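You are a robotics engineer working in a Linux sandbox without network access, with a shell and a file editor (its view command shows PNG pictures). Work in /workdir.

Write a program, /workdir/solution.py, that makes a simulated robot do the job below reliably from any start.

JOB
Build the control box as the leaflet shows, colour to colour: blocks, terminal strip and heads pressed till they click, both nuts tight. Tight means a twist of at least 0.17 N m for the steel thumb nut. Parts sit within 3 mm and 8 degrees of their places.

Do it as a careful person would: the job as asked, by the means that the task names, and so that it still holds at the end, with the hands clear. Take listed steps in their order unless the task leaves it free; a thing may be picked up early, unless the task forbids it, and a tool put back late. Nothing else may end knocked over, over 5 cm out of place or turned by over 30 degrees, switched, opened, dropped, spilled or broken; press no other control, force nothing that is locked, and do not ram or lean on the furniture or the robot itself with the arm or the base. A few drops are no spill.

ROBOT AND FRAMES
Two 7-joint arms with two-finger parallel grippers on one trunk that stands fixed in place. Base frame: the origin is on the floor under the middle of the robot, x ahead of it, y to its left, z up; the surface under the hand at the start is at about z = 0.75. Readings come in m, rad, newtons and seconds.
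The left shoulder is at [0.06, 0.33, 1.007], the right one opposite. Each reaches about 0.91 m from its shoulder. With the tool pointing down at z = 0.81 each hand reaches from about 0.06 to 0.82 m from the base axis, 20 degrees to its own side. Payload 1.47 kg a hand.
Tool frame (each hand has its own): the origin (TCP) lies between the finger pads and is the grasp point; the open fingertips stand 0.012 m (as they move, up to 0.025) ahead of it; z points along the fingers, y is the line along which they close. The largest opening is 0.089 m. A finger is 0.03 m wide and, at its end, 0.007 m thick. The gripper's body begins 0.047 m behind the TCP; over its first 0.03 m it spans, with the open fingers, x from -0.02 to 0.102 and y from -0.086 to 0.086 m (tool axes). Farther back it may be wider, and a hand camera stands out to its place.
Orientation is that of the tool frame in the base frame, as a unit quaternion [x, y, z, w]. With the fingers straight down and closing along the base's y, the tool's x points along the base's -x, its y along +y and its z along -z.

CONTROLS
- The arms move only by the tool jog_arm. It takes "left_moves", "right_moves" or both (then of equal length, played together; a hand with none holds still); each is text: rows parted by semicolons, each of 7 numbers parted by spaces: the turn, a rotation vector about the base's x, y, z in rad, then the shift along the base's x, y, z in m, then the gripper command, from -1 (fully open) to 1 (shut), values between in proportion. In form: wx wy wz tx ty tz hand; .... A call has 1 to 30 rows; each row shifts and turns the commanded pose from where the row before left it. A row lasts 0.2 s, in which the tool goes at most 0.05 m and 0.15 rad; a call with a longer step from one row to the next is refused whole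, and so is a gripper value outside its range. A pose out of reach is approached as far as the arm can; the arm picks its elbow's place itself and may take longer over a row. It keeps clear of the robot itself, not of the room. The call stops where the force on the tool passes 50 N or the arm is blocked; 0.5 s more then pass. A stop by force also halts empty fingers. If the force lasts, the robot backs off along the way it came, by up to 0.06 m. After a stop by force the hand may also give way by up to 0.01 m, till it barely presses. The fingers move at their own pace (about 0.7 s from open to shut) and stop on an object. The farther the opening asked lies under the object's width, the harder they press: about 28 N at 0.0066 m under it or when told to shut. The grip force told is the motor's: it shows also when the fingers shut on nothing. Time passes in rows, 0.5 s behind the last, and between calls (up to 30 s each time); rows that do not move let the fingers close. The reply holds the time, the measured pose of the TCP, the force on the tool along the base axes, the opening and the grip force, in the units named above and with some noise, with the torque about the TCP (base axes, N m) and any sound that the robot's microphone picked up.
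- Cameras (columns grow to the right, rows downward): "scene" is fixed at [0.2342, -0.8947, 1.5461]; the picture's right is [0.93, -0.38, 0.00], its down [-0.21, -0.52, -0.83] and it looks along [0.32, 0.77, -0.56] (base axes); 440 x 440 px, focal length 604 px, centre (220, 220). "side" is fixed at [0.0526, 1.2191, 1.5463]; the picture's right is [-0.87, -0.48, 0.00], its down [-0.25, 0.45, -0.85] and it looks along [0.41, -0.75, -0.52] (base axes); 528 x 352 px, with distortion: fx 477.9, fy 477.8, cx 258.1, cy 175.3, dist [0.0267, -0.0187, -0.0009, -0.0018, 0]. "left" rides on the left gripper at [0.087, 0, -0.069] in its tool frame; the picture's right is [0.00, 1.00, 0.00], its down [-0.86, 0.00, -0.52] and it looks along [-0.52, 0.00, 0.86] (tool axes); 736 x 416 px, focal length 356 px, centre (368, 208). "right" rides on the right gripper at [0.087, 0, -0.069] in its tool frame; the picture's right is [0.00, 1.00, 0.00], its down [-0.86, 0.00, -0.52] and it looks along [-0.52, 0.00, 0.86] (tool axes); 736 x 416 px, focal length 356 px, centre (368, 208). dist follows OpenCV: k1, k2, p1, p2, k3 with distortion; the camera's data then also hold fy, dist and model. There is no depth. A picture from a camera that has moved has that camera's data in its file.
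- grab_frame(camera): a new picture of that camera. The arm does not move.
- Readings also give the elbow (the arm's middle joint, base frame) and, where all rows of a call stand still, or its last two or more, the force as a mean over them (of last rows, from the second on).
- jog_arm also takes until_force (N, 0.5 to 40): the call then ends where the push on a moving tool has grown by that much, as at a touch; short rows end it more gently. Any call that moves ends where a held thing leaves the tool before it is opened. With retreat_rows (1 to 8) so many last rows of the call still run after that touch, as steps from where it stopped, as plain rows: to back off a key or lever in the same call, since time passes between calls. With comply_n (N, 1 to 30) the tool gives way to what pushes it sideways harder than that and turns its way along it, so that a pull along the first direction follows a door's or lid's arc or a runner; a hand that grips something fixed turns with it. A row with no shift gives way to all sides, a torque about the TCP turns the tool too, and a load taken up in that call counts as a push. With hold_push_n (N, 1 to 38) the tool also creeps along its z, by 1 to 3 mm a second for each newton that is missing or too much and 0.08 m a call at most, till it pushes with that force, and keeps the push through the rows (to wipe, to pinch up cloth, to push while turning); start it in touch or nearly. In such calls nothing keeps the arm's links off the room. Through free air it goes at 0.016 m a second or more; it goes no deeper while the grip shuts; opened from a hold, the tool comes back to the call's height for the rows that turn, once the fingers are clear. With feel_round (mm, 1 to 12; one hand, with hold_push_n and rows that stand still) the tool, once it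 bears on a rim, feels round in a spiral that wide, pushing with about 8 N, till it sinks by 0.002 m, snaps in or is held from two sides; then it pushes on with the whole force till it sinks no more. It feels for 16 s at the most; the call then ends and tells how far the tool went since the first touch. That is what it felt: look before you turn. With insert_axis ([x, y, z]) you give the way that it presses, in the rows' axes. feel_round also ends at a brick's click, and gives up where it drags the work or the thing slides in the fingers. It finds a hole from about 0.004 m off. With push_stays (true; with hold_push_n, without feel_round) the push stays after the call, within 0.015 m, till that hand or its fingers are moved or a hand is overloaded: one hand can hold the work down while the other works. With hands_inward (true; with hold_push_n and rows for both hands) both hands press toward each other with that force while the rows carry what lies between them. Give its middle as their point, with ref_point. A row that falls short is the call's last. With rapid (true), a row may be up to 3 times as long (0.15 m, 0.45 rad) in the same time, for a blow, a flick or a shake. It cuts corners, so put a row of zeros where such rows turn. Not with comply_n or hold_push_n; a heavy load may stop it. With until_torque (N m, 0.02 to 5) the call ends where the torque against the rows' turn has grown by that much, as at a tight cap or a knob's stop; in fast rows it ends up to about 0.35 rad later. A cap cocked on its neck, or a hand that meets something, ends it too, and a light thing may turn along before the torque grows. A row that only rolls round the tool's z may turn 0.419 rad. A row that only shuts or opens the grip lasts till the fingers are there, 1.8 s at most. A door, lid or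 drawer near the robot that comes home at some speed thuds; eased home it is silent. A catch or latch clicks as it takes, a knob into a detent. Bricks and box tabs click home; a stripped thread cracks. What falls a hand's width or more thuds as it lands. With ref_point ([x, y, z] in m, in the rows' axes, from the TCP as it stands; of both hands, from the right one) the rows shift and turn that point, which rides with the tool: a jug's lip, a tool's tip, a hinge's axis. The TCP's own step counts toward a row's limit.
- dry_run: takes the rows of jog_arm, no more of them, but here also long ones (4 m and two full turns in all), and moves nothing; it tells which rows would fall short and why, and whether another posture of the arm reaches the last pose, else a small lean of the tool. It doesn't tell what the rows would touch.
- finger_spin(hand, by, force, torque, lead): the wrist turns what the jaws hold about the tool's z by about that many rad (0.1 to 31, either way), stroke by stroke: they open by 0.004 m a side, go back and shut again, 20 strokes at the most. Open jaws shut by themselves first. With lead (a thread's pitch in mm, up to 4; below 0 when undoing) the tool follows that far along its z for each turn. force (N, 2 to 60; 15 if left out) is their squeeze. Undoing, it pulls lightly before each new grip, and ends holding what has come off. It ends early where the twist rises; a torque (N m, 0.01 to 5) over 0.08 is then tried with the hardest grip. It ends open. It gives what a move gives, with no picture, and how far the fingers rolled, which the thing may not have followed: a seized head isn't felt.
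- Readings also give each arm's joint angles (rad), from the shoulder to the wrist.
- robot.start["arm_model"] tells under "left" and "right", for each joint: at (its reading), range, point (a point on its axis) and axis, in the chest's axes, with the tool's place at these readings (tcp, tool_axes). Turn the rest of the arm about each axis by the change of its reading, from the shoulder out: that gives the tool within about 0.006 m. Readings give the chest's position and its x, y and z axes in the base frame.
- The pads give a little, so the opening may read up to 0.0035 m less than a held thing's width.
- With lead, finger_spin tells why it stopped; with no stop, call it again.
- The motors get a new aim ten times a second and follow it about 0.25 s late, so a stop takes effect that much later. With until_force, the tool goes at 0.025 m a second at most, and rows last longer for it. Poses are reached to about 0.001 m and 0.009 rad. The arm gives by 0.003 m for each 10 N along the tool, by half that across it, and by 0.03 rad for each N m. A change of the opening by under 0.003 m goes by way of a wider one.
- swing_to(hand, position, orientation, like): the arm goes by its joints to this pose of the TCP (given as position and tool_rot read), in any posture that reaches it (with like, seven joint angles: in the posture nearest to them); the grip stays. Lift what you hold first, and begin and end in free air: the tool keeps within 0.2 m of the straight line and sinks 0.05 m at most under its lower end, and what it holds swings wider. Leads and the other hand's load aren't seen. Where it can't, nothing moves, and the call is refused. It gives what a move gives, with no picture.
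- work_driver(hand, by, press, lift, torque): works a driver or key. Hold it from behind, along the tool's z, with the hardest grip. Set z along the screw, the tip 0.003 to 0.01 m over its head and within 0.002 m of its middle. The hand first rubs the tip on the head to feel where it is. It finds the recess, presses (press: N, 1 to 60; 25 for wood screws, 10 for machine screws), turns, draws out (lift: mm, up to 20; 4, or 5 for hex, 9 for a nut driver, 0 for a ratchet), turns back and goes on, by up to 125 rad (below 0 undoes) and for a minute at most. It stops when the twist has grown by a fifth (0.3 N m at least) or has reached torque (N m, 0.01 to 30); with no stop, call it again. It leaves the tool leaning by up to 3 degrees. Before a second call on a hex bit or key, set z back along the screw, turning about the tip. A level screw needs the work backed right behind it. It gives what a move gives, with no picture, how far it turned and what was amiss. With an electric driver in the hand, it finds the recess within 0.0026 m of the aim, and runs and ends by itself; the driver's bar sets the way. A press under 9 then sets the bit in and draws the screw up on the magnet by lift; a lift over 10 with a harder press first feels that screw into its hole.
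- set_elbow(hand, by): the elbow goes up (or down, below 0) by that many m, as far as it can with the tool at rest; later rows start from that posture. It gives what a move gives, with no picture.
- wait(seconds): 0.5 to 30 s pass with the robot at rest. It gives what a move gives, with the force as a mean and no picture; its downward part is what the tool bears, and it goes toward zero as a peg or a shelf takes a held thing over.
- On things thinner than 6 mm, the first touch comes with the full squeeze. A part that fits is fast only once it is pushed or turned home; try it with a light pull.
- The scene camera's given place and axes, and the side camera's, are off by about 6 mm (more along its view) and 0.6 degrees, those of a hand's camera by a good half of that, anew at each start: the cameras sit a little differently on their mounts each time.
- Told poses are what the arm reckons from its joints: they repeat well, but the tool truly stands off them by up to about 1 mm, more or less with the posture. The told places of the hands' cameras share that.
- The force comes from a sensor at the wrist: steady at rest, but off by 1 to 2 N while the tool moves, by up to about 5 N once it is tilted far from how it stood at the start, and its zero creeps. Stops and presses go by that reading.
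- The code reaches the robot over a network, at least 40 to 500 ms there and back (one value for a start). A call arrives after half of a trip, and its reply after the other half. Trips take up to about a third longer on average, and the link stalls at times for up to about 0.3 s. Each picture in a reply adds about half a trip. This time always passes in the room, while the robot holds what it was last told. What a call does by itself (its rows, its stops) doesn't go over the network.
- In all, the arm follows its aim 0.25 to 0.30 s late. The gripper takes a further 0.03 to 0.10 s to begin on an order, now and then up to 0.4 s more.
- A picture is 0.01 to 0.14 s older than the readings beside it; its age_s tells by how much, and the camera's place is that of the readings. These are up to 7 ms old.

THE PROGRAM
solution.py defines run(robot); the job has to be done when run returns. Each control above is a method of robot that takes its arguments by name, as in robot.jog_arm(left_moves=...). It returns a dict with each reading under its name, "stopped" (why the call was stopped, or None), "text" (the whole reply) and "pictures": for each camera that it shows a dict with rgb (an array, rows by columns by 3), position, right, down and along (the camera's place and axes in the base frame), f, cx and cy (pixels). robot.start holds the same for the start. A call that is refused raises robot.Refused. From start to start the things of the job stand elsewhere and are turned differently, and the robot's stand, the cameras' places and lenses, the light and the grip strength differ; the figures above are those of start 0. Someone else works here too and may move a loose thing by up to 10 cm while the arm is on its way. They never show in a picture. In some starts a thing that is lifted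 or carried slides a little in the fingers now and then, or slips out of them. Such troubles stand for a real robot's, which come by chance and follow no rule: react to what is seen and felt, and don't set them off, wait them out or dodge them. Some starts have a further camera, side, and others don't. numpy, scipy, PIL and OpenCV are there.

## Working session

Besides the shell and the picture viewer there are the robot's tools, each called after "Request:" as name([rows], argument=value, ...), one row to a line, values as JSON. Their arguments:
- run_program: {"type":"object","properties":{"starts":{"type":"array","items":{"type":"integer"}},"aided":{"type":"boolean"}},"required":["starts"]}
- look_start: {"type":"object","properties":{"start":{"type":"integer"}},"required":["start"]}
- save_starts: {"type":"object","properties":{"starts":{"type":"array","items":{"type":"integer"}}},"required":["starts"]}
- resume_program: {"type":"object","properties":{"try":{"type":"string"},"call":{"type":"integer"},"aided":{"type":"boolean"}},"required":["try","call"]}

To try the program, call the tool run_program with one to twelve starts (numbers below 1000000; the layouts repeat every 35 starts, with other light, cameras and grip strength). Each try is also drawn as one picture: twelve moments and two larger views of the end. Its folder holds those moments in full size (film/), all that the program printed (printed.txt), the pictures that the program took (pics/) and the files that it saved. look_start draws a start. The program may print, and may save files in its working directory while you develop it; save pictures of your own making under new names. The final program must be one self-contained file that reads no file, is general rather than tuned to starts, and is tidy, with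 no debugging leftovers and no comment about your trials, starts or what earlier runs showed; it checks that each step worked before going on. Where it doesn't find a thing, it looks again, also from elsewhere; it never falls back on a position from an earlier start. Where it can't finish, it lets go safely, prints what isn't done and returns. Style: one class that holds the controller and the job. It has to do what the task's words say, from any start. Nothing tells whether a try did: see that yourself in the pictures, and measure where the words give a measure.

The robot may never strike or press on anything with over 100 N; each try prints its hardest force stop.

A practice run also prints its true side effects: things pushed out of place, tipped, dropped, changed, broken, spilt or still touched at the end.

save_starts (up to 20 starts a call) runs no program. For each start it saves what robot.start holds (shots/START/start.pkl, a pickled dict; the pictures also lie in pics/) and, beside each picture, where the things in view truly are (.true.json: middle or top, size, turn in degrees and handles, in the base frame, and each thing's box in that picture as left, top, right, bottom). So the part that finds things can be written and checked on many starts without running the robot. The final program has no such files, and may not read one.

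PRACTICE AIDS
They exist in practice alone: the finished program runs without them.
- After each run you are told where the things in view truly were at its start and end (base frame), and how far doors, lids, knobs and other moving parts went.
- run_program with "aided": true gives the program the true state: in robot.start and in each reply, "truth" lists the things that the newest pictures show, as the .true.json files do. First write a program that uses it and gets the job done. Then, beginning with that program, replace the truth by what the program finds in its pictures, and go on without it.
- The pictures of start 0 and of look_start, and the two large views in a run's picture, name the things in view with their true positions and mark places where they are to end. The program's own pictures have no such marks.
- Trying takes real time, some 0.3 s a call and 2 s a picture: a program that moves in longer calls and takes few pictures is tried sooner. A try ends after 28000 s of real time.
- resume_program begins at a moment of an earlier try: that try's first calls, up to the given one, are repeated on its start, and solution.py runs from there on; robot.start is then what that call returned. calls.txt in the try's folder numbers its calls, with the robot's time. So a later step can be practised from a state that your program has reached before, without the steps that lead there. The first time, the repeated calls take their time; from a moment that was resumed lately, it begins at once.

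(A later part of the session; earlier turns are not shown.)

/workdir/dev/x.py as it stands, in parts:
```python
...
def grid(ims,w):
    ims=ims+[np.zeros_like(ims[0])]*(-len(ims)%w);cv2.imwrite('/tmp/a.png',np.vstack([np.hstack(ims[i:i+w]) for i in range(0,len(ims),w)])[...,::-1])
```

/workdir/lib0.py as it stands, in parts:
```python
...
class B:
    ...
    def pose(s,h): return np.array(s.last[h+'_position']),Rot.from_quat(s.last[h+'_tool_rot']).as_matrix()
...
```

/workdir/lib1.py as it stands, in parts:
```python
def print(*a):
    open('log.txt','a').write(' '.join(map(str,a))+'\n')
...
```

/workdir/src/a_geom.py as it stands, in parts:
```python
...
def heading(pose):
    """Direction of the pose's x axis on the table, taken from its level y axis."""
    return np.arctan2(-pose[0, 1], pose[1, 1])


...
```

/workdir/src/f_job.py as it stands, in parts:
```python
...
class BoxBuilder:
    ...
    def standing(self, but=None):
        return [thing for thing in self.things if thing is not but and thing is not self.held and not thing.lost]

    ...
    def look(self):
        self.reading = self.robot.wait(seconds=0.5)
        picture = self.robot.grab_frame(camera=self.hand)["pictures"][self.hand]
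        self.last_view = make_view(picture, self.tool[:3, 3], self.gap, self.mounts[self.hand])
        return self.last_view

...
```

```bash
cd /workdir && sed -n 401,751p src/f_job.py
```

```text
                break
            cost, blocker = self.hindrance(hand, tool, width + RELEASE, thing)
            if least + cost < best.cost and not self.leads_on(thing, goal):
                cost += DEAD_END
            if least + cost < best.cost:
                best = Record(cost=least + cost, blocker=blocker, goal=tool @ grip)
        return best

    def leads_on(self, thing, goal):
        """Whether a part that is set down at a goal can be taken on from there; only so many goals are thought through."""
        if goal.onward is not None and self.forethought > 0:
            self.forethought -= 1
            pose, thing.pose = thing.pose, goal.pose
            goal.leads_on = self.plan(thing, goal.onward).cost < DEAD_END
            thing.pose, goal.onward = pose, None
        return goal.leads_on

    def plan(self, thing, goals, awkward=False):
        """The hand and the grasp that bring a part most easily to one of the goals."""
        options = [(grasp.cost + effort(hand, grasp.tool) + 0.1 * (hand != self.hand), hand, grasp)
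                   for grasp in grasps_of(thing, awkward) for hand in HANDS]
        best, releases, floor = Record(cost=np.inf, blocker=None), {}, min(map(cost_of, goals), default=np.inf)
        for least, hand, grasp in sorted(options, key=lambda option: option[0]):
            for margin, extra in ((0.014, 0), (0.006, 0.5), (0.003, 1.5))[:2 + awkward]:
                key, opening = (hand, *grasp.grip.round(3).ravel()), min(grasp.span + margin, OPEN)
                if least + extra + (releases[key].cost if key in releases else floor) >= best.cost:
                    break
                cost, blocker = self.hindrance(hand, grasp.tool, opening, thing)
                cost += least + extra
                if cost + floor < best.cost and key not in releases:
                    releases[key] = self.plan_release(hand, thing, grasp.grip, grasp.width, goals)
                if key in releases and cost + releases[key].cost < best.cost:
                    best = Record(cost=cost + releases[key].cost, thing=thing, hand=hand, width=grasp.width, opening=opening,
                                  hold=inverse(thing.pose) @ grasp.tool, blocker=blocker or releases[key].blocker)
        return best

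    def plan_stopover(self, thing):
        goals = self.stopover_goals(thing)
        plan = self.plan(thing, goals)
        return self.plan(thing, goals, awkward=True) if plan.cost == np.inf else plan

    def seat_goals(self, kind, seat):
        """The poses in which a part is let go on the box. A nut is spun about the tool's own axis."""
        return [Record(pose=raised(self.box @ seat @ turn(z=2 * np.pi * way / kind.ways), kind.short), cost=0,
                       most_lean=0.07 if kind is NUT else 0.45 if self.held else 0.3, onward=None, leads_on=True)
                for way in range(kind.ways)]

    def hands_for(self, kind, seat):
        """The hands that can put a part on its seat with the tool upright."""
        part = Record(kind=kind, pose=np.eye(4), seat=seat)
        grasp = [grasp for grasp in grasps_of(part) if lean_of(grasp.tool) < 0.01][-1]
        goals = self.seat_goals(kind, seat)
        if kind is NUT and any(clearances(HANDS[0], goal.pose @ grasp.tool, 0.04, self.furniture).min() < 0.008 for goal in goals):
            return []
        return [hand for hand in HANDS if reach_left(hand, raised(goals[0].pose @ grasp.tool, 0.06)) > 0.004
                and self.plan_release(hand, part, grasp.grip, grasp.width, goals).cost < np.inf]

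    def free_room(self, thing):
        """For each cell, how far it is from the edge of the mat and from all but this part."""
        others = [distance_from(other.kind, other.pose) for other in self.standing(thing)]
        if thing is not self.anchor:
            others.append(distance_from(GLAND, self.box @ shift(0.14)))
        return np.min(others + [ndimage.distance_transform_edt(self.mat) * CELL - 0.01], axis=0)

    def bench_goals(self, thing, ways, costs, onward=None):
        """The best free places on the bench, one for each zone, for a part turned in any of these ways."""
        points, radius = spine(thing.kind, ways[0])
        room = self.free_room(thing)
        spare = np.min([ndimage.shift(room, -point / CELL, order=0) for point in points - points.mean(0)], axis=0) - radius
        costs = costs + np.where(spare > 0.006, 3 * np.clip(1 - spare / 0.05, 0, 1) ** 2, np.inf)
        goals = []
        for cell in ndimage.minimum_position(costs, ZONES, np.unique(ZONES[costs < np.inf])) if costs.min() < np.inf else []:
            for way in ways:
                spot = CELLS[cell][:2] - spine(thing.kind, way)[0].mean(0)
                pose = shift(*spot, TABLE - carry(way, thing.kind.hull)[:, 2].min()) @ way
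                goals.append(Record(pose=pose, cost=costs[cell], most_lean=1.15, onward=onward, leads_on=True))
        return goals

    def stopover_goals(self, thing):
        """Places on the bench that bring a part on: within reach of the other hand, or nearer to upright."""
        if thing is self.anchor:
            return self.base_goals()
        seat = next(seat for kind, seat in self.open_steps() if kind is thing.kind)
        here, there = (np.linalg.norm(CELLS[..., :2] - pose[:2, 3], axis=2) for pose in (thing.pose, self.box @ seat))
        reach = np.any([within_reach(hand) for hand in self.hands_for(thing.kind, seat) or HANDS], axis=0)
        yaws = [turn(z=heading(self.box) + way * np.pi / 6) for way in range(12)]
        goals, onward, self.forethought = [], self.seat_goals(thing.kind, seat), 30
        for quarters in range(quarters_of(thing.pose) + 1):
            costs = np.where(reach, 1.5 * here + there + 5 * quarters, np.inf)
            if thing is not self.held and quarters == quarters_of(thing.pose) and self.lies_flat(thing):
                costs[here < 0.04] = np.inf
            ways = [yaw @ rest for yaw in yaws for rest in RESTS if quarters_of(rest) == quarters]
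            groups = [[way] for way in ways] if thing.kind is COVER else [ways]
            onward = [goal for group in groups for goal in self.bench_goals(thing, group, costs, onward)]
            goals += onward
        if thing is self.held or not self.lies_flat(thing):
            ways = [yaw @ shift(*-thing.pose[:3, 3]) @ thing.pose for yaw in yaws]
            goals += self.bench_goals(thing, ways[:1 if thing.kind is COVER else None], 1.5 * here + 25)
        return goals

    def base_goals(self):
        """Places for the base where every seat is in reach, best of both hands."""
        far = ndimage.distance_transform_edt(self.mat | (np.cumsum(self.mat, axis=0) <= 20)) * CELL
        goals = []
        for yaw in np.arange(36) * np.pi / 18:
            costs = 2 * np.linalg.norm(CELLS[..., :2] - self.box[:2, 3], axis=2) + 0.3 * abs(wrap(yaw - heading(self.box)))
            for offset in np.outer((-0.1, 0, 0.14), (np.cos(yaw), np.sin(yaw))):
                costs = costs + np.choose(sum(within_reach(hand, offset) * 1 for hand in HANDS), (np.inf, 0.6, 0))
                costs[ndimage.shift(far, -offset / CELL, order=0) < 0.12] = np.inf
            goals += self.bench_goals(self.anchor, [turn(z=yaw)], costs)
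        return goals

    # ------------------------------------------------------------ handling

    def pick(self, plan):
        """Takes a part as planned; tells whether it did, or found the bench changed."""
        thing = plan.thing
        self.use(plan.hand)
        self.move(self.overhead(self.tool))
        self.openings[self.hand] = plan.opening
        self.travel(thing.pose @ plan.hold)
        if not (self.check_surroundings(self.look(), thing) and self.is_clear(thing.pose @ plan.hold, plan.opening, thing)):
            return False
        tool, leeway = thing.pose @ plan.hold, 0 if self.lies_flat(thing) else 0.004
        for height in (carry(thing.pose, thing.kind.hull)[:, 2].max() + 0.003 - underside(tool, plan.opening)[0], 0):
            if self.lower(raised(tool, height), 5, 4 * MM) and self.tool[2, 3] > tool[2, 3] + 1.5 * MM:
                raise RuntimeError(f"the fingers met something on the way to the {thing.kind.name}")
        self.set_fingers(0)
        if not -0.004 - leeway < self.gap - plan.width < 0.002 + leeway:
            self.set_fingers(plan.opening)
            raise RuntimeError(f"the fingers did not close on the {thing.kind.name} as expected")
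        self.held, self.grip = thing, squared(thing.kind, inverse(self.tool) @ thing.pose)
        self.clicked = False
        return True

    def release_pose(self, goals):
        release = self.plan_release(self.hand, self.held, self.grip, self.gap, goals)
        if release.cost == np.inf or release.blocker:
            raise RuntimeError(f"there is no way to let go of the {self.held.kind.name} as it is held")
        return release.goal

    def put_down(self):
        """Sets the held part on a free place of the bench; unless it then stands upright, it has to be found anew."""
        thing = self.held
        for _ in range(3):
            thing.pose = self.tool @ self.grip
            goal = self.release_pose(self.stopover_goals(thing))
            self.travel(goal @ inverse(self.grip))
            view = self.look()
            measured = self.measure_grip(view)
            self.check_surroundings(view, None)
            if (self.is_clear(goal @ inverse(self.grip), self.gap + RELEASE, thing)
                    and not any(overlapping(Record(kind=thing.kind, pose=goal), other, 1.0) for other in self.standing())):
                break
        self.travel(goal @ inverse(self.grip))
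        if not self.lower(raised(goal @ inverse(self.grip), 0.006), 4, 4 * MM):
            self.lower(raised(goal @ inverse(self.grip), -0.006), 2.5, MM)
        self.let_go()
        thing.lost = not measured or tilt(goal) > 0.1

    def make_way(self, plan):
        """Carries out a plan that ends on the bench, or first moves what is in its way."""
        for _ in range(3):
            if plan.cost < np.inf and plan.blocker:
                plan = self.plan_stopover(plan.blocker)
        if plan.cost == np.inf or plan.blocker:
            raise RuntimeError("no hand can get at the part")
        if self.pick(plan):
            self.put_down()

    def insert(self, seat):
        """Brings the held part over its seat and lowers it in, trying again if it lands on a rim."""
        def aim(height):
            return raised(self.box @ place @ inverse(self.grip), height)

        def goes_in(force):
            self.lower(raised(self.tool, aim(-2 * MM)[2, 3] - self.tool[2, 3]), force)
            return self.tool[2, 3] < aim(2.5 * MM)[2, 3]

        kind, settled = self.held.kind, False
        entry = kind.entry - kind.short
        for nudge in NUDGES:
            for _ in range(0 if settled else 4):
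                place = inverse(self.box) @ self.release_pose(self.seat_goals(kind, seat))
                self.travel(self.vantage(aim(0), seat))
                if self.check_surroundings(self.look_at_load(), self.anchor):
                    break
            if not settled:
                self.travel(aim(entry))
            self.move(aim(entry + 0.012))
            view = self.look_at_load()
            fit = fit_pose(lenient(view), self.anchor.kind, self.anchor.pose, self.bodies(view, self.anchor), KNOWN, (5, 3, 2))
            settled = (fit.support > 0.45 or fit.seen < 40) and lean_of(aim(0)) < self.seat_goals(kind, seat)[0].most_lean
            if settled:
                self.set_pose(self.anchor, fit.pose)
                self.close_in(shift(*self.tool[:2, :2] @ nudge) @ aim(entry))
                if goes_in(3):
                    return
                self.wiggle()
                if goes_in(8):
                    return
                self.move(raised(self.tool, aim(entry + 0.006)[2, 3] - self.tool[2, 3]))
        raise RuntimeError(f"the {kind.name} does not go into its place")

    def press_home(self):
        """Presses the held part ever harder till it clicks; tells whether it did."""
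        for force in (14, 19, 24, 30):
            if not self.clicked:
                self.lower(raised(self.tool, -0.022), force, MM)
        return self.clicked

    def spin(self, by, torque, **options):
        """Turns the nut between the fingers; tells whether the twist rose to that torque."""
        self.reading = self.robot.finger_spin(hand=self.hand, by=by, force=15, torque=torque, **options)
        return "torque asked" in (self.reading["stopped"] or "")

    def tighten(self, seat):
        """Spins the held nut down its stud, takes a deeper hold and brings it to its torque."""
        nut, self.held = self.held, None
        nut.pose, nut.lost = self.tool @ self.grip, True
        self.openings[self.hand] = 2 * NUT.high[0] + 0.012
        deep = (self.box @ seat)[2, 3] + 3 * MM + tip_of(2 * NUT.high[0])
        for _ in range(8):
            if self.spin(12, 0.15, lead=1.0):
                self.lower(raised(self.tool, deep - self.tool[2, 3]), 4)
                if any(self.spin(0.7, torque) for torque in TWISTS):
                    return
        raise RuntimeError("the nut does not get tight")

    def fasten(self, seat, must_click=True):
        """Makes the held part fast on its seat, as its kind asks, and lets go."""
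        thing = self.held
        if thing.kind is NUT:
            return self.tighten(seat)
        silent = thing.kind.clicks and not self.press_home()
        self.let_go()
        if silent and must_click:
            thing.lost = True
            raise RuntimeError(f"the {thing.kind.name} did not click")

    def confirm(self, thing, seat):
        """Checks in a picture, from other places if need be, that a part sits in its place."""
        above = self.overhead(self.tool)
        for offset in ((0, 0), (0, 0.04), (-0.04, -0.04)):
            self.travel(shift(*above[:2, :2] @ offset) @ above)
            view = lenient(self.look())
            if thing.kind is not COVER:
                self.locate(view, self.anchor)
            place = self.box @ seat
            fit = fit_pose(view, thing.kind, place, self.bodies(view, thing), SEATED)
            if (fit.support > 0.5 and apart(fit.pose, place) < (6 if thing.kind is COVER else 3) * MM
                    and abs(fit.pose - place)[2, 3] < 3 * MM and tilt(fit.pose) < min(0.14, 3 * MM / thing.kind.high[0])):
                thing.pose, thing.seat, thing.lost = place, seat, False
                if thing.kind is COVER:
                    self.anchor = thing
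                return
        thing.lost = True
        raise RuntimeError(f"the {thing.kind.name} does not sit in its place")

    def has_entered(self, thing, seat):
        """Whether a loose part stands in a seat, as it may after a fall."""
        offset = inverse(self.box @ seat) @ thing.pose
        highest = thing.kind.entry - MM if thing.kind.clicks or thing.kind is NUT else 3 * MM
        return (apart(offset, np.eye(4)) < 3.5 * MM and offset[2, 3] < highest and tilt(offset) < 0.15
                and (thing.kind.ways == ROUND or np.cos(thing.kind.ways * heading(offset)) > 0.9))

    def finish_entered(self, thing, seat):
        if thing.kind.clicks or thing.kind is NUT:
            plan = self.plan(thing, self.seat_goals(thing.kind, seat))
            if plan.cost == np.inf or plan.blocker:
                return self.make_way(plan)
            if not self.pick(plan):
                return None
            self.fasten(seat, must_click=False)
        return self.confirm(thing, seat)

    def bring(self, parts, kind, seat):
        """Fits the handiest of these parts, or moves it or what is in its way a stage on."""
        goals = self.seat_goals(kind, seat)
        plan = min((self.plan(thing, goals if thing.kind is kind and self.lies_flat(thing) else []) for thing in parts), key=cost_of)
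        if plan.cost > 4:
            stopover = min(map(self.plan_stopover, parts), key=cost_of)
            if stopover.cost + 2.5 < plan.cost or plan.cost == np.inf:
                return self.make_way(stopover)
        if plan.blocker:
            return self.make_way(plan)
        if self.pick(plan):
            self.insert(seat)
            self.fasten(seat)
            self.confirm(plan.thing, seat)

    def fit_part(self, kind, seat):
        """Makes one move toward getting a part of this kind on the seat; tells whether one is there."""
        for thing in self.things:
            if thing.lost:
                self.search(thing)
        loose = [thing for thing in self.things if thing.seat is None]
        own = [thing for thing in loose if thing.kind is kind]
        entered = [(thing, place) for other, place in self.open_steps() for thing in own
                   if other is kind and self.has_entered(thing, place)]
        on_box = [thing for thing in loose if overlapping(thing, Record(kind=kind, pose=self.box @ seat), 1.0)
                  or overlapping(thing, self.anchor) and not self.lies_flat(thing)]
        if not own:
            raise LookupError(f"no {kind.name} was found")
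        if entered:
            self.finish_entered(*entered[0])
        else:
            self.bring(on_box or own, kind, seat)
        return any(thing.seat is seat for thing in self.things)

    def place_base(self):
        """Moves the base only if some seat on it is out of reach; tells whether all are in reach."""
        if self.anchor.lost:
            self.search(self.anchor)
        if all(self.hands_for(kind, seat) for kind, seat in STEPS):
            return True
        return self.make_way(self.plan(self.anchor, self.base_goals()))

    def persist(self, step, *arguments):
        """Repeats a step till it tells that it is done."""
        reason = "it took too many moves"
        for _ in range(20):
            try:
                if self.held:
                    self.put_down()
                if step(*arguments):
                    return
            except (RuntimeError, self.robot.Refused) as setback:
                reason = setback
        raise RuntimeError(reason)

    def build(self):
        try:
            self.take_stock()
            self.persist(self.place_base)
            while self.open_steps():
                self.persist(self.fit_part, *self.open_steps()[0])
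            print("The control box is built.")
        except (RuntimeError, LookupError, self.robot.Refused) as reason:
            print(f"Stopped, as {reason}. Not done: {', '.join(kind.name for kind, _ in self.open_steps())}.")
        try:
            if self.held:
                self.lower(raised(self.tool, TABLE - self.tool[2, 3]), 3)
                self.let_go()
            self.park()
        except (RuntimeError, self.robot.Refused) as reason:
            print(f"The hand could not be taken clear: {reason}.")


def run(robot):
    BoxBuilder(robot).build()
```

```bash
cd /workdir && cat dev/x.py dev/x2.py dev/x3.py dev/ed.py dev/sum.py dev/seg.sh; cat dev/env.py; ls runs | tail -20; df -h . | tail -1
```

```text
exec(open('/workdir/dev/env.py').read())
def cases(pat='022_*'):
    for f in sorted(glob.glob(f'/workdir/runs/{pat}/x*.pkl')):
        name,line=pickle.load(open(f,'rb'));yield f.split('/')[-2],int(f[-8:-4]),name,line
def scene(run,n):
    name,line=pickle.load(open(f'/workdir/runs/{run}/x{n:04d}.pkl','rb'));S=[];T=[]
    for k in [k for k in looks(run) if k<=n][-3:]:
        b,view,v=look(run,k);S.append((view,[(o.kind.mesh,o.pose) for o in b.standing()]));T+=[t for t in v['truth'] or [] if t['name']==TN.get(name,name)]
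    d=lambda t:np.linalg.norm(line-t['centre'],axis=1).min()
    t=min(T,key=d) if T else None
    return S,KN[name],line,t if t and d(t)<.02 else None
def crop(view,p,size=200,half=.035,pal=False):
    q=carry(inverse(view.pose),p);u,v=pixels_of(view,q);k=size/(2*half*view.focal/q[2]);M=np.array([[-k,0,size/2+k*u],[0,-k,size/2+k*v]])
    if pal: return cv2.warpAffine(PAL[view.classes],M,(size,size),flags=cv2.INTER_NEAREST)
    return (255*np.clip(cv2.warpAffine(view.image,M,(size,size),flags=cv2.INTER_CUBIC)/255,0,1)**.8).astype(np.uint8)
def grid(ims,w):
    ims=ims+[np.zeros_like(ims[0])]*(-len(ims)%w);cv2.imwrite('/tmp/a.png',np.vstack([np.hstack(ims[i:i+w]) for i in range(0,len(ims),w)])[...,::-1])
exec(open('/workdir/dev/x.py').read())
C={38:[92,116,150,250,382,399],42:[85,144,167,287,348,396,466,514,566,600,634,689,720,798,974,1043,1226,1259,1365,1399,1433,1454,1509],45:[85,191,312,361,432,506,555,585,617,694,746,851,1403,1775,1975,1996,2037,2144],55:[85,202,255,300,352,404]}
L=[(s,n) for s in C for n in C[s]]+[(42,1174),(45,1604),(38,420),(38,595),(55,242),(45,1111)]
part=int(sys.argv[1]);out={}
for s,n in L[part::2]:
    S,kind,line,t=scene(f'022_start{s}',n);t0=time.time();r=fit_anyhow(S,kind,line)
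    if r.support: out[s,n]=(kind.name,t,[(f.pose,f.terms,f.score) for f in r.all],time.time()-t0)
pickle.dump(out,open(f'/tmp/x{part}.pkl','wb'))
exec(open('/workdir/dev/env.py').read())
D={};[D.update(pickle.load(open(f'/tmp/x{i}.pkl','rb'))) for i in (0,1)]
LAB={(42,1226):0,(42,1043):90,(42,1365):90,(42,1399):0,(42,1433):90,(42,1454):90,(42,1509):90,(45,1975):90,(45,1996):90,(45,2037):0,(45,2144):0,(42,1259):90}
def right(k,pose):
    name,t=D[k][:2];kind=KN[name];tt=t['tilt'] if t else LAB.get(k);d=np.degrees(tilt(pose))
    if tt is None: return None
    ok=abs(d-tt)<10 or name in('collar','plunger') and abs(180-d-tt)<10
    return bool(ok and (not t or np.linalg.norm(carry(pose,(0,0,kind.high[2]/2))-t['centre'])<.0035))
def show(score,thr=.15):
  for k in sorted(D):
    name,t,H,dt=D[k];T=np.array([h[1] for h in H]);sc=score(T);ok=np.array([right(k,h[0]) for h in H])
    f=lambda i:'t%3d %.2f %s'%(np.degrees(tilt(H[i][0])),sc[i],' '.join('%.2f'%x if j<5 else '%d'%x for j,x in enumerate(T[i])))
    if ok[0] is None or not ok.any(): print(k,name[-6:],'NOLABEL' if ok[0] is None else 'NONE RIGHT',f(sc.argmax()));continue
    i,j=np.where(ok,sc,-99).argmax(),np.where(ok,-99,sc).argmax()
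    if sc[i]-sc[j]<thr or min(T[i,0],T[i,2])<.7: print(k,name[-6:],'%.2f'%(sc[i]-sc[j]),'ok',f(i),'| bad',f(j))
  print('time',np.mean([d[3] for d in D.values()]),max(d[3] for d in D.values()))
if __name__=='__main__': show(lambda T:T[:,:6]@[.5,1,1,1,0,.2]+1.5*(T[:,6:]@[1,-.5,1,-.5])/T[:,7].mean(),.2)
import re
class F:
    def __init__(s,n): s.p='/workdir/'+n; s.s=open(s.p).read()
    def __enter__(s): return s
    def __exit__(s,t,*a):
        if t is None: open(s.p,'w').write(s.s)
    def rep(s,a,b,n=1):
        assert s.s.count(a)>=1 and (n==0 or s.s.count(a)==n),(s.s.count(a),a); s.s=s.s.replace(a,b)
    def span(s,name):
        m=re.search(r'^( {0,4})def %s\('%name,s.s,re.M); assert m,name
        e=re.compile(r'\n+(?= {0,%d}\S)|\n*\Z'%len(m[1])).search(s.s,m.end()); return m.start(),e.start(),e.end()
    def fn(s,name,new):
        a,b,c=s.span(name); s.s=s.s[:a]+(new.strip('\n')+s.s[b:] if new else s.s[c:])
    def before(s,name,new):
        a,b,c=s.span(name); s.s=s.s[:a]+new.strip('\n')+('\n\n' if s.s[a]==' ' else '\n\n\n')+s.s[a:]
import sys,re,glob
for pat in sys.argv[1:]:
  for d in sorted(glob.glob(f'/workdir/runs/{pat}{"" if "start" in pat else "_*"}')):
    out=[];seen={}
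    for l in open(d+'/log.txt'):
        if l.startswith('=='):
            m=re.match(r'== (.*) x(\S+)\s+#(\d+)',l);name=m[1].split()[-1][:5];cur=m[3]
        elif l.startswith('  pick'):
            m=re.match(r'  pick (.*) (left|right) .*cost (\S+) lean (\S+)',l);out.append('%s@%s%s%s'%(m[1].split()[-1][:5],globals().get('cur',''),m[2][0],'' if float(m[4])<.05 else '/'+m[4][1:3]))
        elif l.startswith('  put_down'): out.append('PUT')
        elif l.startswith('  search'): out.append('SEARCH')
        elif l.startswith('  *'): out.append(l.strip()[:80])
        elif l.startswith('    ~ insert'): out[-1]+='.'
        elif l.startswith('!!'):
            t=re.sub(r"RuntimeError\(|'\)+|'",'',l[11:].strip())[:150];k=t.split(' ',1)[1];seen[k]=seen.get(k,0)+1
            out.append('\n   !! '+t+'\n    ' if seen[k]<3 else '!!')
        elif l.startswith(('END','Trace')) or 'Error' in l: out.append(l.strip()[:150])
    print(d.split('/')[-1],' '.join(out))
#!/bin/bash
# seg.sh run from to : log between call numbers
awk -v a=$2 -v b=$3 '{if(match($0,/#[0-9]+/)) n=substr($0,RSTART+1,RLENGTH-1)+0; if(n>=a&&n<=b) print}' /workdir/runs/$1/log.txt | sed -E 's/ q [-0-9. ]*/ /; s/stopped in row ([0-9]+) \((left|right) hand\):/r\1/; s/^ +/ /; s/ t [0-9.]+ / /; s/  +/ /g; s/jog_a//' | cut -c1-${4:-170}
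import sys,glob,time,pickle; sys.path.insert(0,'/workdir')
from vw import load,sheet
for f in sorted(glob.glob('/workdir/src/*.py')): exec(compile(open(f).read(),f,'exec'))
np.set_printoptions(precision=4,suppress=True,linewidth=200)
KINDS=[BASE]+list({k.name:k for k,_ in STEPS}.values())
TN={'base':'control box base','cover':'control box cover','red block':'contact block','green block':'contact block','blue block':'contact block','thumb nut':'steel thumb nut','collar':'button collar','mushroom head':'stop mushroom','start head':'start button head'}
def mv(v,mount=CAMERA): return make_view(v['cam'],v['read'][v['hand']+'_position'],v['read'][v['hand']+'_finger_gap'],mount)
def overlay(view,bodies,half=None,size=360,reach=2):
    P=pixels_of(view,carry(inverse(view.pose)@bodies[0][1],bodies[0][0].points)).clip(0,[735,415]);(u,v)=(P.min(0)+P.max(0))/2
    half=half or np.ptp(P,axis=0).max()*.6+8
    k=size/(2*half);M=np.array([[-k,0,size/2+k*u],[0,-k,size/2+k*v]])
    im=(255*np.clip(cv2.warpAffine(view.image,M,(size,size),flags=cv2.INTER_CUBIC)/255,0,1)**.7).astype(np.uint8)
    e=match_edges(view,bodies+[view.fingers],reach)
    for p,w,b in zip(e.pixels,e.weight,e.border): cv2.circle(im,tuple(np.round(M@[*p,1]*16).astype(int)),14,(255,0,255) if w>.2 else (0,255,255) if b else (255,255,255),-1,cv2.LINE_AA,4)
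    return im
PAL=np.array([[117,150,128],[0,0,0],[220,220,220],[255,0,0],[0,200,0],[0,0,255],[255,128,0],[255,255,0]],np.uint8)
KN={k.name:k for k in KINDS}
def looks(run): return sorted(int(f[-13:-9]) for f in glob.glob(f'/workdir/runs/{run}/v*_look.pkl'))
def look(run,n,cls=None):
    """-> builder restored at that picture, view, raw dict"""
    n=[k for k in looks(run) if k>=n][0]
    v=pickle.load(open(f'/workdir/runs/{run}/v{n:04d}_look.pkl','rb'));v['cam']['rgb']=cv2.imdecode(v['cam']['rgb'],-1);v['n']=n
    b=(cls or BoxBuilder)(Record(start=v['read'],Refused=KeyError));d=v['state'];vars(b).update(d)
    b.things=[Record(**{**t,'kind':KN[t['kind']],'seat':t['seat'] if t['step'] is None else STEPS[t['step']][1]}) for t in d['things']]
    b.anchor=None if d['anchor'] is None else b.things[d['anchor']];b.held=None if d['held'] is None else b.things[d['held']]
    b.last_view=view=mv(v,b.mounts[b.hand]);return b,view,v
def label(im,t):
    im=np.ascontiguousarray(im);cv2.putText(im,t,(3,13),0,.45,(0,0,0),3,cv2.LINE_AA);cv2.putText(im,t,(3,13),0,.45,(255,255,255),1,cv2.LINE_AA);return im
014_start3
014_start5
014_start7
015_start5
016_start5
017_start5
018_start1
018_start13
018_start5
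018_start6
019_start5
020_start5
021_start0
021_start1
021_start13
021_start31
022_start38
022_start42
022_start45
022_start55
/dev/vda        252G  4.3G   77G   6% /
```

```bash
cd /workdir && grep -n "fingers met" runs/022_*/log.txt | cut -c1-120 | awk -F: '{print $1, $3}' | awk '{print $1,$4,$NF}' | tr '\n' ';' | cut -c1-1500; echo; grep -n -B8 "fingers met" runs/022_start42/log.txt | head -30 | cut -c1-230
```

```text
runs/022_start42/log.txt #520 nut;runs/022_start42/log.txt #530 nut;runs/022_start42/log.txt #727 nut;runs/022_start42/log.txt #735 nut;runs/022_start42/log.txt #741 nut;runs/022_start42/log.txt #747 nut;runs/022_start42/log.txt #753 nut;runs/022_start42/log.txt #759 nut;runs/022_start42/log.txt #765 nut;runs/022_start42/log.txt #771 nut;runs/022_start42/log.txt #771 way;runs/022_start42/log.txt #1051 plunger;runs/022_start45/log.txt #623 nut;runs/022_start45/log.txt #629 nut;runs/022_start45/log.txt #635 nut;runs/022_start45/log.txt #645 nut;runs/022_start45/log.txt #651 nut;runs/022_start45/log.txt #657 nut;runs/022_start45/log.txt #663 nut;runs/022_start45/log.txt #700 nut;runs/022_start45/log.txt #706 nut;runs/022_start45/log.txt #712 nut;runs/022_start45/log.txt #718 nut;runs/022_start45/log.txt #718 way;runs/022_start45/log.txt #1610 l;runs/022_start45/log.txt #1616 l;runs/022_start45/log.txt #1648 l;runs/022_start45/log.txt #1654 l;runs/022_start45/log.txt #1665 l;runs/022_start45/log.txt #1671 l;runs/022_start45/log.txt #1677 l;runs/022_start45/log.txt #1687 l;runs/022_start45/log.txt #1697 l;runs/022_start45/log.txt #1703 l;runs/022_start45/log.txt #1709 l;runs/022_start45/log.txt #1745 l;runs/022_start45/log.txt #1745 wa;runs/022_start45/log.txt #1785 mushroo;runs/022_start45/log.txt #1793 mushroo;runs/022_start45/log.txt #1799 mushroo;runs/022_start45/log.txt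 #1805 mushroo;runs/022_start45/log.txt #1811 mushroo;runs/022_start45/log.txt #1817 mushroo;runs/022_start4

546-      #516 jog_a r  t 1297.0 [0.4451, 0.0721, 0.8539] F [-1.1, 0.9, 0.1] gap 0.0377 q 0.2 0.6 0.7 1.7 -0.2 1.1 -2.0  
547-    #518 look 
548-    ~ locate thumb nut sup 0.56 n 52 (0.4407 0.0728 0.7624 y170.0 t120.7) d [-35.8   8.9  61.8   0.8   0.6   0. ] ERR [3.1 0.6 1.4] tilt 180
549-    ~ locate thumb nut sup 0.59 n 52 (0.4408 0.0723 0.7623 y167.6 t120.8) d [-11.9   2.9  20.6   0.8   0.1   0. ] ERR [3.3 0.5 1.4] tilt 180
550-    ~ locate base sup 0.50 n 8 (0.3971 0.1504 0.7500 y-96.2 t0.0) d [ 0.   0.   4.8 -0.3  1.2 -0. ] ERR [-0.3  1.4  0.5] tilt 0
551-    ~ locate base sup 0.50 n 8 (0.3971 0.1504 0.7500 y-96.2 t0.0) d [ 0.   0.   4.8 -0.3  1.2 -0. ] ERR [-0.3  1.4  0.5] tilt 0
552-      #519 jog_a r 5 t 1302.0 [0.4456, 0.0725, 0.8009] F [-1.3, 0.9, 0.3] gap 0.0377 q 0.2 0.7 0.6 1.7 -0.2 1.1 -2.0  
553-      #520 jog_a r 5 t 1304.2 [0.4442, 0.073, 0.7787] F [-1.3, 0.4, 1.0] gap 0.0377 q 0.2 0.8 0.6 1.7 -0.3 1.0 -2.0 stopped in row 7 (right hand): TOUCH 
554:!! SETBACK #520 in pick RuntimeError('the fingers met something on the way to the thumb nut')
--
565-      #526 jog_a r  t 1342.1 [0.4442, 0.0705, 0.8655] F [-1.0, 0.7, 0.1] gap 0.0377 q 0.2 0.6 0.7 1.7 -0.1 1.1 -2.0  
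566-    #528 look 
567-    ~ locate thumb nut sup 0.68 n 54 (0.4408 0.0721 0.7623 y167.1 t120.5) d [-23.5   6.8  41.4   0.5   0.6  -0. ] ERR [3.4 0.5 1.4] tilt 180
568-    ~ locate thumb nut sup 0.70 n 53 (0.4407 0.0716 0.7623 y166.0 t120.5) d [-12.6   3.7  22.3   0.4   0.1  -0. ] ERR [3.4 0.3 1.4] tilt 180
569-    ~ locate base sup 0.55 n 8 (0.3976 0.1500 0.7500 y-96.4 t0.0) d [ 0.  -0.   0.8  0.3  0.8 -0. ] ERR [0.3 1.1 0.5] tilt 0
570-    ~ locate base sup 0.55 n 8 (0.3976 0.1500 0.7500 y-96.4 t0.0) d [ 0.  -0.   0.8  0.3  0.8 -0. ] ERR [0.3 1.1 0.5] tilt 0
571-      #529 jog_a r 5 t 1348.0 [0.4441, 0.0718, 0.8006] F [-1.0, 0.5, 0.3] gap 0.0377 q 0.2 0.7 0.6 1.7 -0.2 1.0 -2.0  
572-      #530 jog_a r 5 t 1350.5 [0.445, 0.072, 0.778] F [-0.9, 0.4, 0.7] gap 0.0377 q 0.2 0.7 0.6 1.7 -0.2 1.0 -2.0 stopped in row 7 (right hand): TOUCH 
573:!! SETBACK #530 in pick RuntimeError('the fingers met something on the way to the thumb nut')
--
800-      #722 jog_a l  t 1878.7 [0.4968, 0.0776, 0.8579] F [1.0, 1.9, 0.9] gap 0.0377 q -1.0 0.9 1.3 2.2 -0.3 0.7 -1.3  
801-      #723 jog_a l  t 1881.3 [0.4985, 0.066, 0.8587] F [1.8, 1.8, 2.6] gap 0.0377 q -0.4 1.3 1.2 1.3 -0.3 1.7 -2.0  
802-    #725 look 
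803-    ~ locate thumb nut sup 0.65 n 67 (0.4832 0.0604 0.7513 y23.2 t53.2) d [ 28.1  11.8 -40.6  -0.7   0.2  -0. ] ERR [-2.   0.2 -1.1] tilt 180
804-    ~ locate thumb nut sup 0.65 n 67 (0.4832 0.0604 0.7513 y23.2 t53.2) d [ 28.1  11.8 -40.6  -0.7   0.2  -0. ] ERR [-2.   0.2 -1.1] tilt 180
805-    ~ locate base sup 0.88 n 46 (0.3968 0.1493 0.7499 y-96.6 t0.0) d [ 0.4  0.2 -0.1 -0.   0.3 -0.1] ERR [-0.1  0.3  0.4] tilt 0
806-      #726 jog_a l 5 t 1886.4 [0.4985, 0.0649, 0.8001] F [1.7, 1.7, 3.0] gap 0.0377 q -0.3 1.4 1.2 1.2 -0.4 1.7 -2.0  
807-      #727 jog_a l 5 t 1888.8 [0.4982, 0.0646, 0.7774] F [1.9, 2.7, 3.7] gap 0.0377 q -0.3 1.4 1.1 1.2 -0.4 1.7 -2.1 stopped in row 7 (left hand): TOUCH 
808:!! SETBACK #727 in pick RuntimeError('the fingers met something on the way to the thumb nut')
--
```

```bash
cd /workdir && dev/seg.sh 022_start45 1776 1794 200 | grep -v "locate \(base\|cover\)" | head -40; grep -c "lean 1.05" runs/022*/log.txt
```

```text
 #1776  l [0.3636, 0.5776, 1.0653] F [-0.4, -0.5, 0.0] gap 0.0888 
 #1777  l [0.3384, 0.6825, 1.0789] F [-0.5, -0.9, -0.4] gap 0.0888 
 #1778 swing l [0.3392, 0.6824, 1.0766] F [-0.6, -0.6, -0.2] gap 0.0888 
 #1779  r [0.3398, -0.6826, 1.0768] F [-0.1, -1.0, -0.2] gap 0.0276 
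 #1780  r [0.5927, -0.0152, 1.0019] F [-0.4, -1.2, 2.3] gap 0.0536 
 #1781  r [0.5928, -0.0156, 1.0019] F [-0.2, -0.9, 2.5] gap 0.0536 
 #1783 look 
 ~ locate mushroom head sup 0.89 n 120 (0.5987 -0.0103 0.7836 y-0.0 t179.5) d [-0.3 0.3 0. 0.6 0. 0.1] ERR [-1. -0.2 -0.4] tilt 180
 #1784  r 5 [0.5922, -0.0151, 0.8106] F [-0.6, -1.0, 2.4] gap 0.0536 
 #1785  r 5 [0.593, -0.0156, 0.784] F [-0.2, -1.1, 3.2] gap 0.0536 r9 TOUCH 
!! SETBACK #1785 in pick RuntimeError('the fingers met something on the way to the mushroom head')
== mushroom head x-52 #1785 cpu 1300
 pick mushroom head right (0.5987 -0.0103 0.7836 y-0.0 t179.5) cost 8.12 lean 1.05 open 54 w 40 -> 
 #1786  r [0.508, -0.0667, 1.0765] F [-0.1, -1.3, 0.2] gap 0.0536 
 #1787 swing r [0.5083, -0.066, 1.0772] F [0.0, -1.1, 0.4] gap 0.0536 
 #1788  r [0.5083, -0.0658, 1.0768] F [-0.2, -1.2, 0.2] gap 0.0536 
 #1789  r [0.5931, -0.0157, 1.0015] F [-0.4, -1.0, 2.3] gap 0.0536 
 #1791 look 
 ~ locate mushroom head sup 0.91 n 123 (0.5986 -0.0103 0.7837 y-0.0 t179.5) d [-0.3 0.2 0. -0.1 -0.1 0.1] ERR [-0.9 -0.2 -0.3] tilt 180
 #1792  r 5 [0.5931, -0.016, 0.8101] F [-0.3, -1.1, 2.5] gap 0.0536 
 #1793  r 5 [0.5934, -0.0156, 0.784] F [-0.2, -0.5, 3.4] gap 0.0536 r9 TOUCH 
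!! SETBACK #1793 in pick RuntimeError('the fingers met something on the way to the mushroom head')
== mushroom head x-52 #1793 cpu 1308
 pick mushroom head right (0.5986 -0.0103 0.7837 y-0.0 t179.5) cost 8.12 lean 1.05 open 54 w 40 -> 
 #1794  r [0.5929, -0.0158, 1.0021] F [-0.3, -0.8, 2.5] gap 0.0536 
runs/022_start38/log.txt:2
runs/022_start42/log.txt:12
runs/022_start45/log.txt:31
runs/022_start55/log.txt:0
```

```bash
cd /workdir && grep -B1 "fingers met" runs/022_start45/log.txt | grep TOUCH | sed -E 's/stopped in row ([0-9]+) \((left|right) hand\):/r\1/; s/^ +/ /; s/ t [0-9.]+ / /' | tail -32 | cut -c1-140; ls runs/022_start45 | grep -v pkl | head
```

```text
 #1665 jog_a r 5 [0.5245, -0.0919, 0.7803] F [-0.1, -1.7, 0.5] gap 0.0272 q 0.6 0.6 0.1 1.7 -0.7 1.2 2.5 r8 TOUCH 
 #1671 jog_a r 5 [0.5264, -0.0931, 0.7795] F [-0.4, -2.0, 0.7] gap 0.0272 q 0.6 0.7 0.1 1.6 -0.6 1.3 2.5 r8 TOUCH 
 #1677 jog_a r 5 [0.5234, -0.0929, 0.7795] F [0.0, -0.9, 0.8] gap 0.0272 q 0.6 0.7 0.1 1.7 -0.6 1.2 2.5 r8 TOUCH 
 #1687 jog_a r 5 [0.5182, -0.0964, 0.7807] F [0.7, -1.2, 0.6] gap 0.0272 q 0.6 0.6 0.1 1.8 -0.7 1.2 2.3 r9 TOUCH 
 #1697 jog_a r 5 [0.5188, -0.0987, 0.7804] F [0.2, -1.7, 0.8] gap 0.0272 q 0.6 0.6 0.1 1.8 -0.7 1.2 2.3 r9 TOUCH 
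 #1703 jog_a r 5 [0.5165, -0.0992, 0.7796] F [-0.1, -1.5, 0.8] gap 0.0272 q 0.6 0.6 0.1 1.9 -0.8 1.1 2.4 r8 TOUCH 
 #1709 jog_a r 5 [0.5173, -0.0993, 0.7795] F [-0.4, -2.0, 0.6] gap 0.0272 q 0.6 0.6 0.1 1.9 -0.8 1.0 2.3 r8 TOUCH 
 #1745 jog_a r 5 [0.5253, -0.0997, 0.7802] F [-0.5, -1.8, 0.3] gap 0.0279 q 0.6 0.7 0.1 1.7 -0.6 1.2 2.6 r8 TOUCH 
 #1785 jog_a r 5 [0.593, -0.0156, 0.784] F [-0.2, -1.1, 3.2] gap 0.0536 q 2.9 -1.0 -2.4 2.2 -0.1 -0.7 -0.7 r9 TOUCH 
 #1793 jog_a r 5 [0.5934, -0.0156, 0.784] F [-0.2, -0.5, 3.4] gap 0.0536 q 0.5 0.6 -0.0 2.0 2.6 0.6 -2.8 r9 TOUCH 
 #1799 jog_a r 5 [0.5923, -0.0163, 0.7845] F [-0.1, -1.2, 3.2] gap 0.0536 q 0.5 0.6 -0.0 2.0 2.6 0.6 -2.8 r9 TOUCH 
 #1805 jog_a r 5 [0.5935, -0.0155, 0.7841] F [-0.2, -0.5, 3.4] gap 0.0536 q 0.5 0.6 -0.0 2.0 2.6 0.6 -2.8 r9 TOUCH 
 #1811 jog_a r 5 [0.5934, -0.0167, 0.7843] F [-0.6, -1.2, 3.4] gap 0.0536 q 0.5 0.6 -0.1 2.0 2.6 0.6 -2.8 r9 TOUCH 
 #1817 jog_a r 5 [0.5934, -0.0157, 0.7839] F [0.0, -1.1, 3.7] gap 0.0536 q 0.5 0.6 -0.1 2.1 2.6 0.6 -2.8 r9 TOUCH 
 #1823 jog_a r 5 [0.5934, -0.0154, 0.784] F [-0.2, -1.0, 3.4] gap 0.0536 q 0.5 0.6 -0.1 2.0 2.6 0.6 -2.8 r9 TOUCH 
 #1829 jog_a r 5 [0.5928, -0.0158, 0.7842] F [-0.1, -1.2, 3.8] gap 0.054 q 0.5 0.6 -0.1 2.0 2.6 0.6 -2.8 r9 TOUCH 
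 #1835 jog_a r 5 [0.5936, -0.0153, 0.7843] F [-0.1, -1.0, 3.3] gap 0.0536 q 0.6 0.6 -0.1 2.0 2.6 0.6 -2.8 r9 TOUCH 
 #1841 jog_a r 5 [0.5918, -0.0163, 0.7843] F [-0.1, -1.3, 3.2] gap 0.0536 q 0.6 0.6 -0.1 2.1 2.6 0.6 -2.8 r9 TOUCH 
 #1847 jog_a r 5 [0.5933, -0.0153, 0.7842] F [0.1, -0.9, 3.1] gap 0.0536 q 0.6 0.6 -0.1 2.0 2.6 0.6 -2.8 r9 TOUCH 
 #1853 jog_a r 5 [0.5928, -0.0155, 0.7841] F [-0.1, -1.3, 3.2] gap 0.0536 q 0.6 0.6 -0.1 2.1 2.6 0.6 -2.8 r9 TOUCH 
 #1859 jog_a r 5 [0.5932, -0.0157, 0.7841] F [-0.2, -1.5, 3.5] gap 0.0536 q 0.6 0.6 -0.1 2.1 2.6 0.6 -2.8 r9 TOUCH 
 #1865 jog_a r 5 [0.5926, -0.0157, 0.7844] F [-0.1, -0.9, 2.9] gap 0.0536 q 0.6 0.6 -0.1 2.1 2.6 0.6 -2.8 r9 TOUCH 
 #1871 jog_a r 5 [0.5931, -0.0162, 0.7842] F [0.2, -1.3, 3.4] gap 0.0536 q 0.6 0.6 -0.1 2.1 2.6 0.6 -2.8 r9 TOUCH 
 #1877 jog_a r 5 [0.5936, -0.0162, 0.7843] F [-0.5, -1.3, 3.4] gap 0.054 q 0.6 0.6 -0.1 2.1 2.6 0.6 -2.8 r9 TOUCH 
 #1883 jog_a r 5 [0.5933, -0.0163, 0.7842] F [-0.3, -1.7, 3.5] gap 0.054 q 0.6 0.6 -0.1 2.1 2.6 0.6 -2.8 r9 TOUCH 
 #1889 jog_a r 5 [0.5931, -0.0158, 0.7844] F [-0.3, -1.5, 3.5] gap 0.0536 q 0.6 0.6 -0.1 2.1 2.6 0.6 -2.8 r9 TOUCH 
 #1895 jog_a r 5 [0.5929, -0.0159, 0.7843] F [0.2, -1.5, 3.9] gap 0.0536 q 0.6 0.6 -0.1 2.1 2.6 0.6 -2.8 r9 TOUCH 
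 #2044 jog_a r 5 [0.508, -0.0292, 0.7746] F [-0.4, -1.8, 2.8] gap 0.046 q -1.2 -1.2 2.1 2.4 0.3 -0.4 1.2 r8 TOUCH 
 #2052 jog_a r 5 [0.507, -0.0296, 0.775] F [-0.1, -2.4, 2.9] gap 0.046 q 0.4 0.5 0.4 2.3 -2.2 0.9 2.6 r8 TOUCH 
 #2058 jog_a r 5 [0.5073, -0.0311, 0.7749] F [-0.2, -1.9, 2.5] gap 0.0468 q 0.3 0.4 0.3 2.4 -2.5 0.8 2.8 r8 TOUCH 
 #2064 jog_a r 5 [0.5085, -0.0317, 0.7747] F [-0.1, -1.6, 2.7] gap 0.0472 q 0.3 0.5 0.4 2.4 -2.5 0.8 2.8 r7 TOUCH 
 #2070 jog_a r 5 [0.5081, -0.0316, 0.775] F [0.1, -1.8, 3.3] gap 0.0468 q 0.3 0.5 0.4 2.4 -2.5 0.8 2.8 r7 TOUCH 
calls.txt
film
film.png
log.txt
pics
printed.txt
solution.py
```

```bash
cd /workdir && export OMP_NUM_THREADS=1 OPENBLAS_NUM_THREADS=1 && dev/seg.sh 022_start45 2037 2045 200 | grep -v "locate \(base\|cover\)" | head -20; cat > /tmp/t.py <<'E'
exec(open('/workdir/dev/x.py').read())
ims=[]
for n,p in ((1783,(.5987,-.0103)),(2042,(.508,-.03))):
    b,view,v=look('022_start45',n)
    print([(t['name'],t['centre'],t['tilt']) for t in v['truth'] if np.hypot(t['centre'][0]-p[0],t['centre'][1]-p[1])<.09])
    print([(t.kind.name,t.pose[:3,3].round(3)) for t in b.standing() if np.hypot(*(t.pose[:2,3]-p))<.09], np.degrees(heading(b.tool)))
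    ims.append(view.image.clip(0,255).astype(np.uint8)[::-1,::-1])
grid(ims,2)
E
python /tmp/t.py
```

```text
 #2037 look 
 * exam p lens 0.78 t172 
 found (0.5166 -0.0300 0.7705 y179.7 t171.6)
== lamp lens x52 #2037 cpu 1520
 pick lamp lens right (0.5166 -0.0300 0.7705 y179.7 t171.6) cost 7.72 lean 1.05 open 46 w 31 -> 
 #2038  r [0.4256, -0.0313, 1.0338] F [0.3, -1.6, 0.6] gap 0.0888 
 #2039  r [0.5069, -0.0281, 1.0408] F [0.0, -1.9, 2.0] gap 0.046 
 #2040  r [0.5067, -0.0279, 1.0412] F [-0.1, -1.9, 2.1] gap 0.046 
 #2042 look 
 ~ locate lamp lens sup 0.68 n 78 (0.5177 -0.0302 0.7704 y179.7 t171.6) d [-4.3 1.1 0.7 1.1 -0.2 -0.1] 
 ~ locate lamp lens sup 0.66 n 78 (0.5177 -0.0301 0.7704 y179.7 t171.6) d [-2.9 0.7 0.4 1.1 -0.1 -0.1] 
 #2043  r 5 [0.5071, -0.0316, 0.8008] F [0.0, -2.0, 2.3] gap 0.046 
 #2044  r 5 [0.508, -0.0292, 0.7746] F [-0.4, -1.8, 2.8] gap 0.046 r8 TOUCH 
!! SETBACK #2044 in pick RuntimeError('the fingers met something on the way to the lamp lens')
== lamp lens x52 #2044 cpu 1556
 pick lamp lens right (0.5177 -0.0302 0.7704 y179.7 t171.6) cost 7.72 lean 1.05 open 46 w 31 -> 
 #2045  r [0.4914, -0.0403, 1.0769] F [0.5, -1.6, 0.4] gap 0.046 
[('cable gland', [0.636, 0.009, 0.765], 5), ('button collar', [0.584, 0.027, 0.755], 0), ('plunger', [0.558, 0.066, 0.757], 90), ('stop mushroom', [0.598, -0.011, 0.767], 180)]
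[('mushroom head', array([ 0.598, -0.01 ,  0.784])), ('plunger', array([ 0.622, -0.002,  0.924])), ('thumb nut', array([0.636, 0.04 , 0.804])), ('cable gland', array([0.638, 0.008, 0.758]))] -134.94742564084302
[('button collar', [0.49, 0.044, 0.755], 180), ('steel thumb nut', [0.524, -0.114, 0.757], 180), ('stop mushroom', [0.595, -0.01, 0.767], 180)]
[('lamp lens', array([ 0.517, -0.03 ,  0.77 ]))] -179.8018019881727
```

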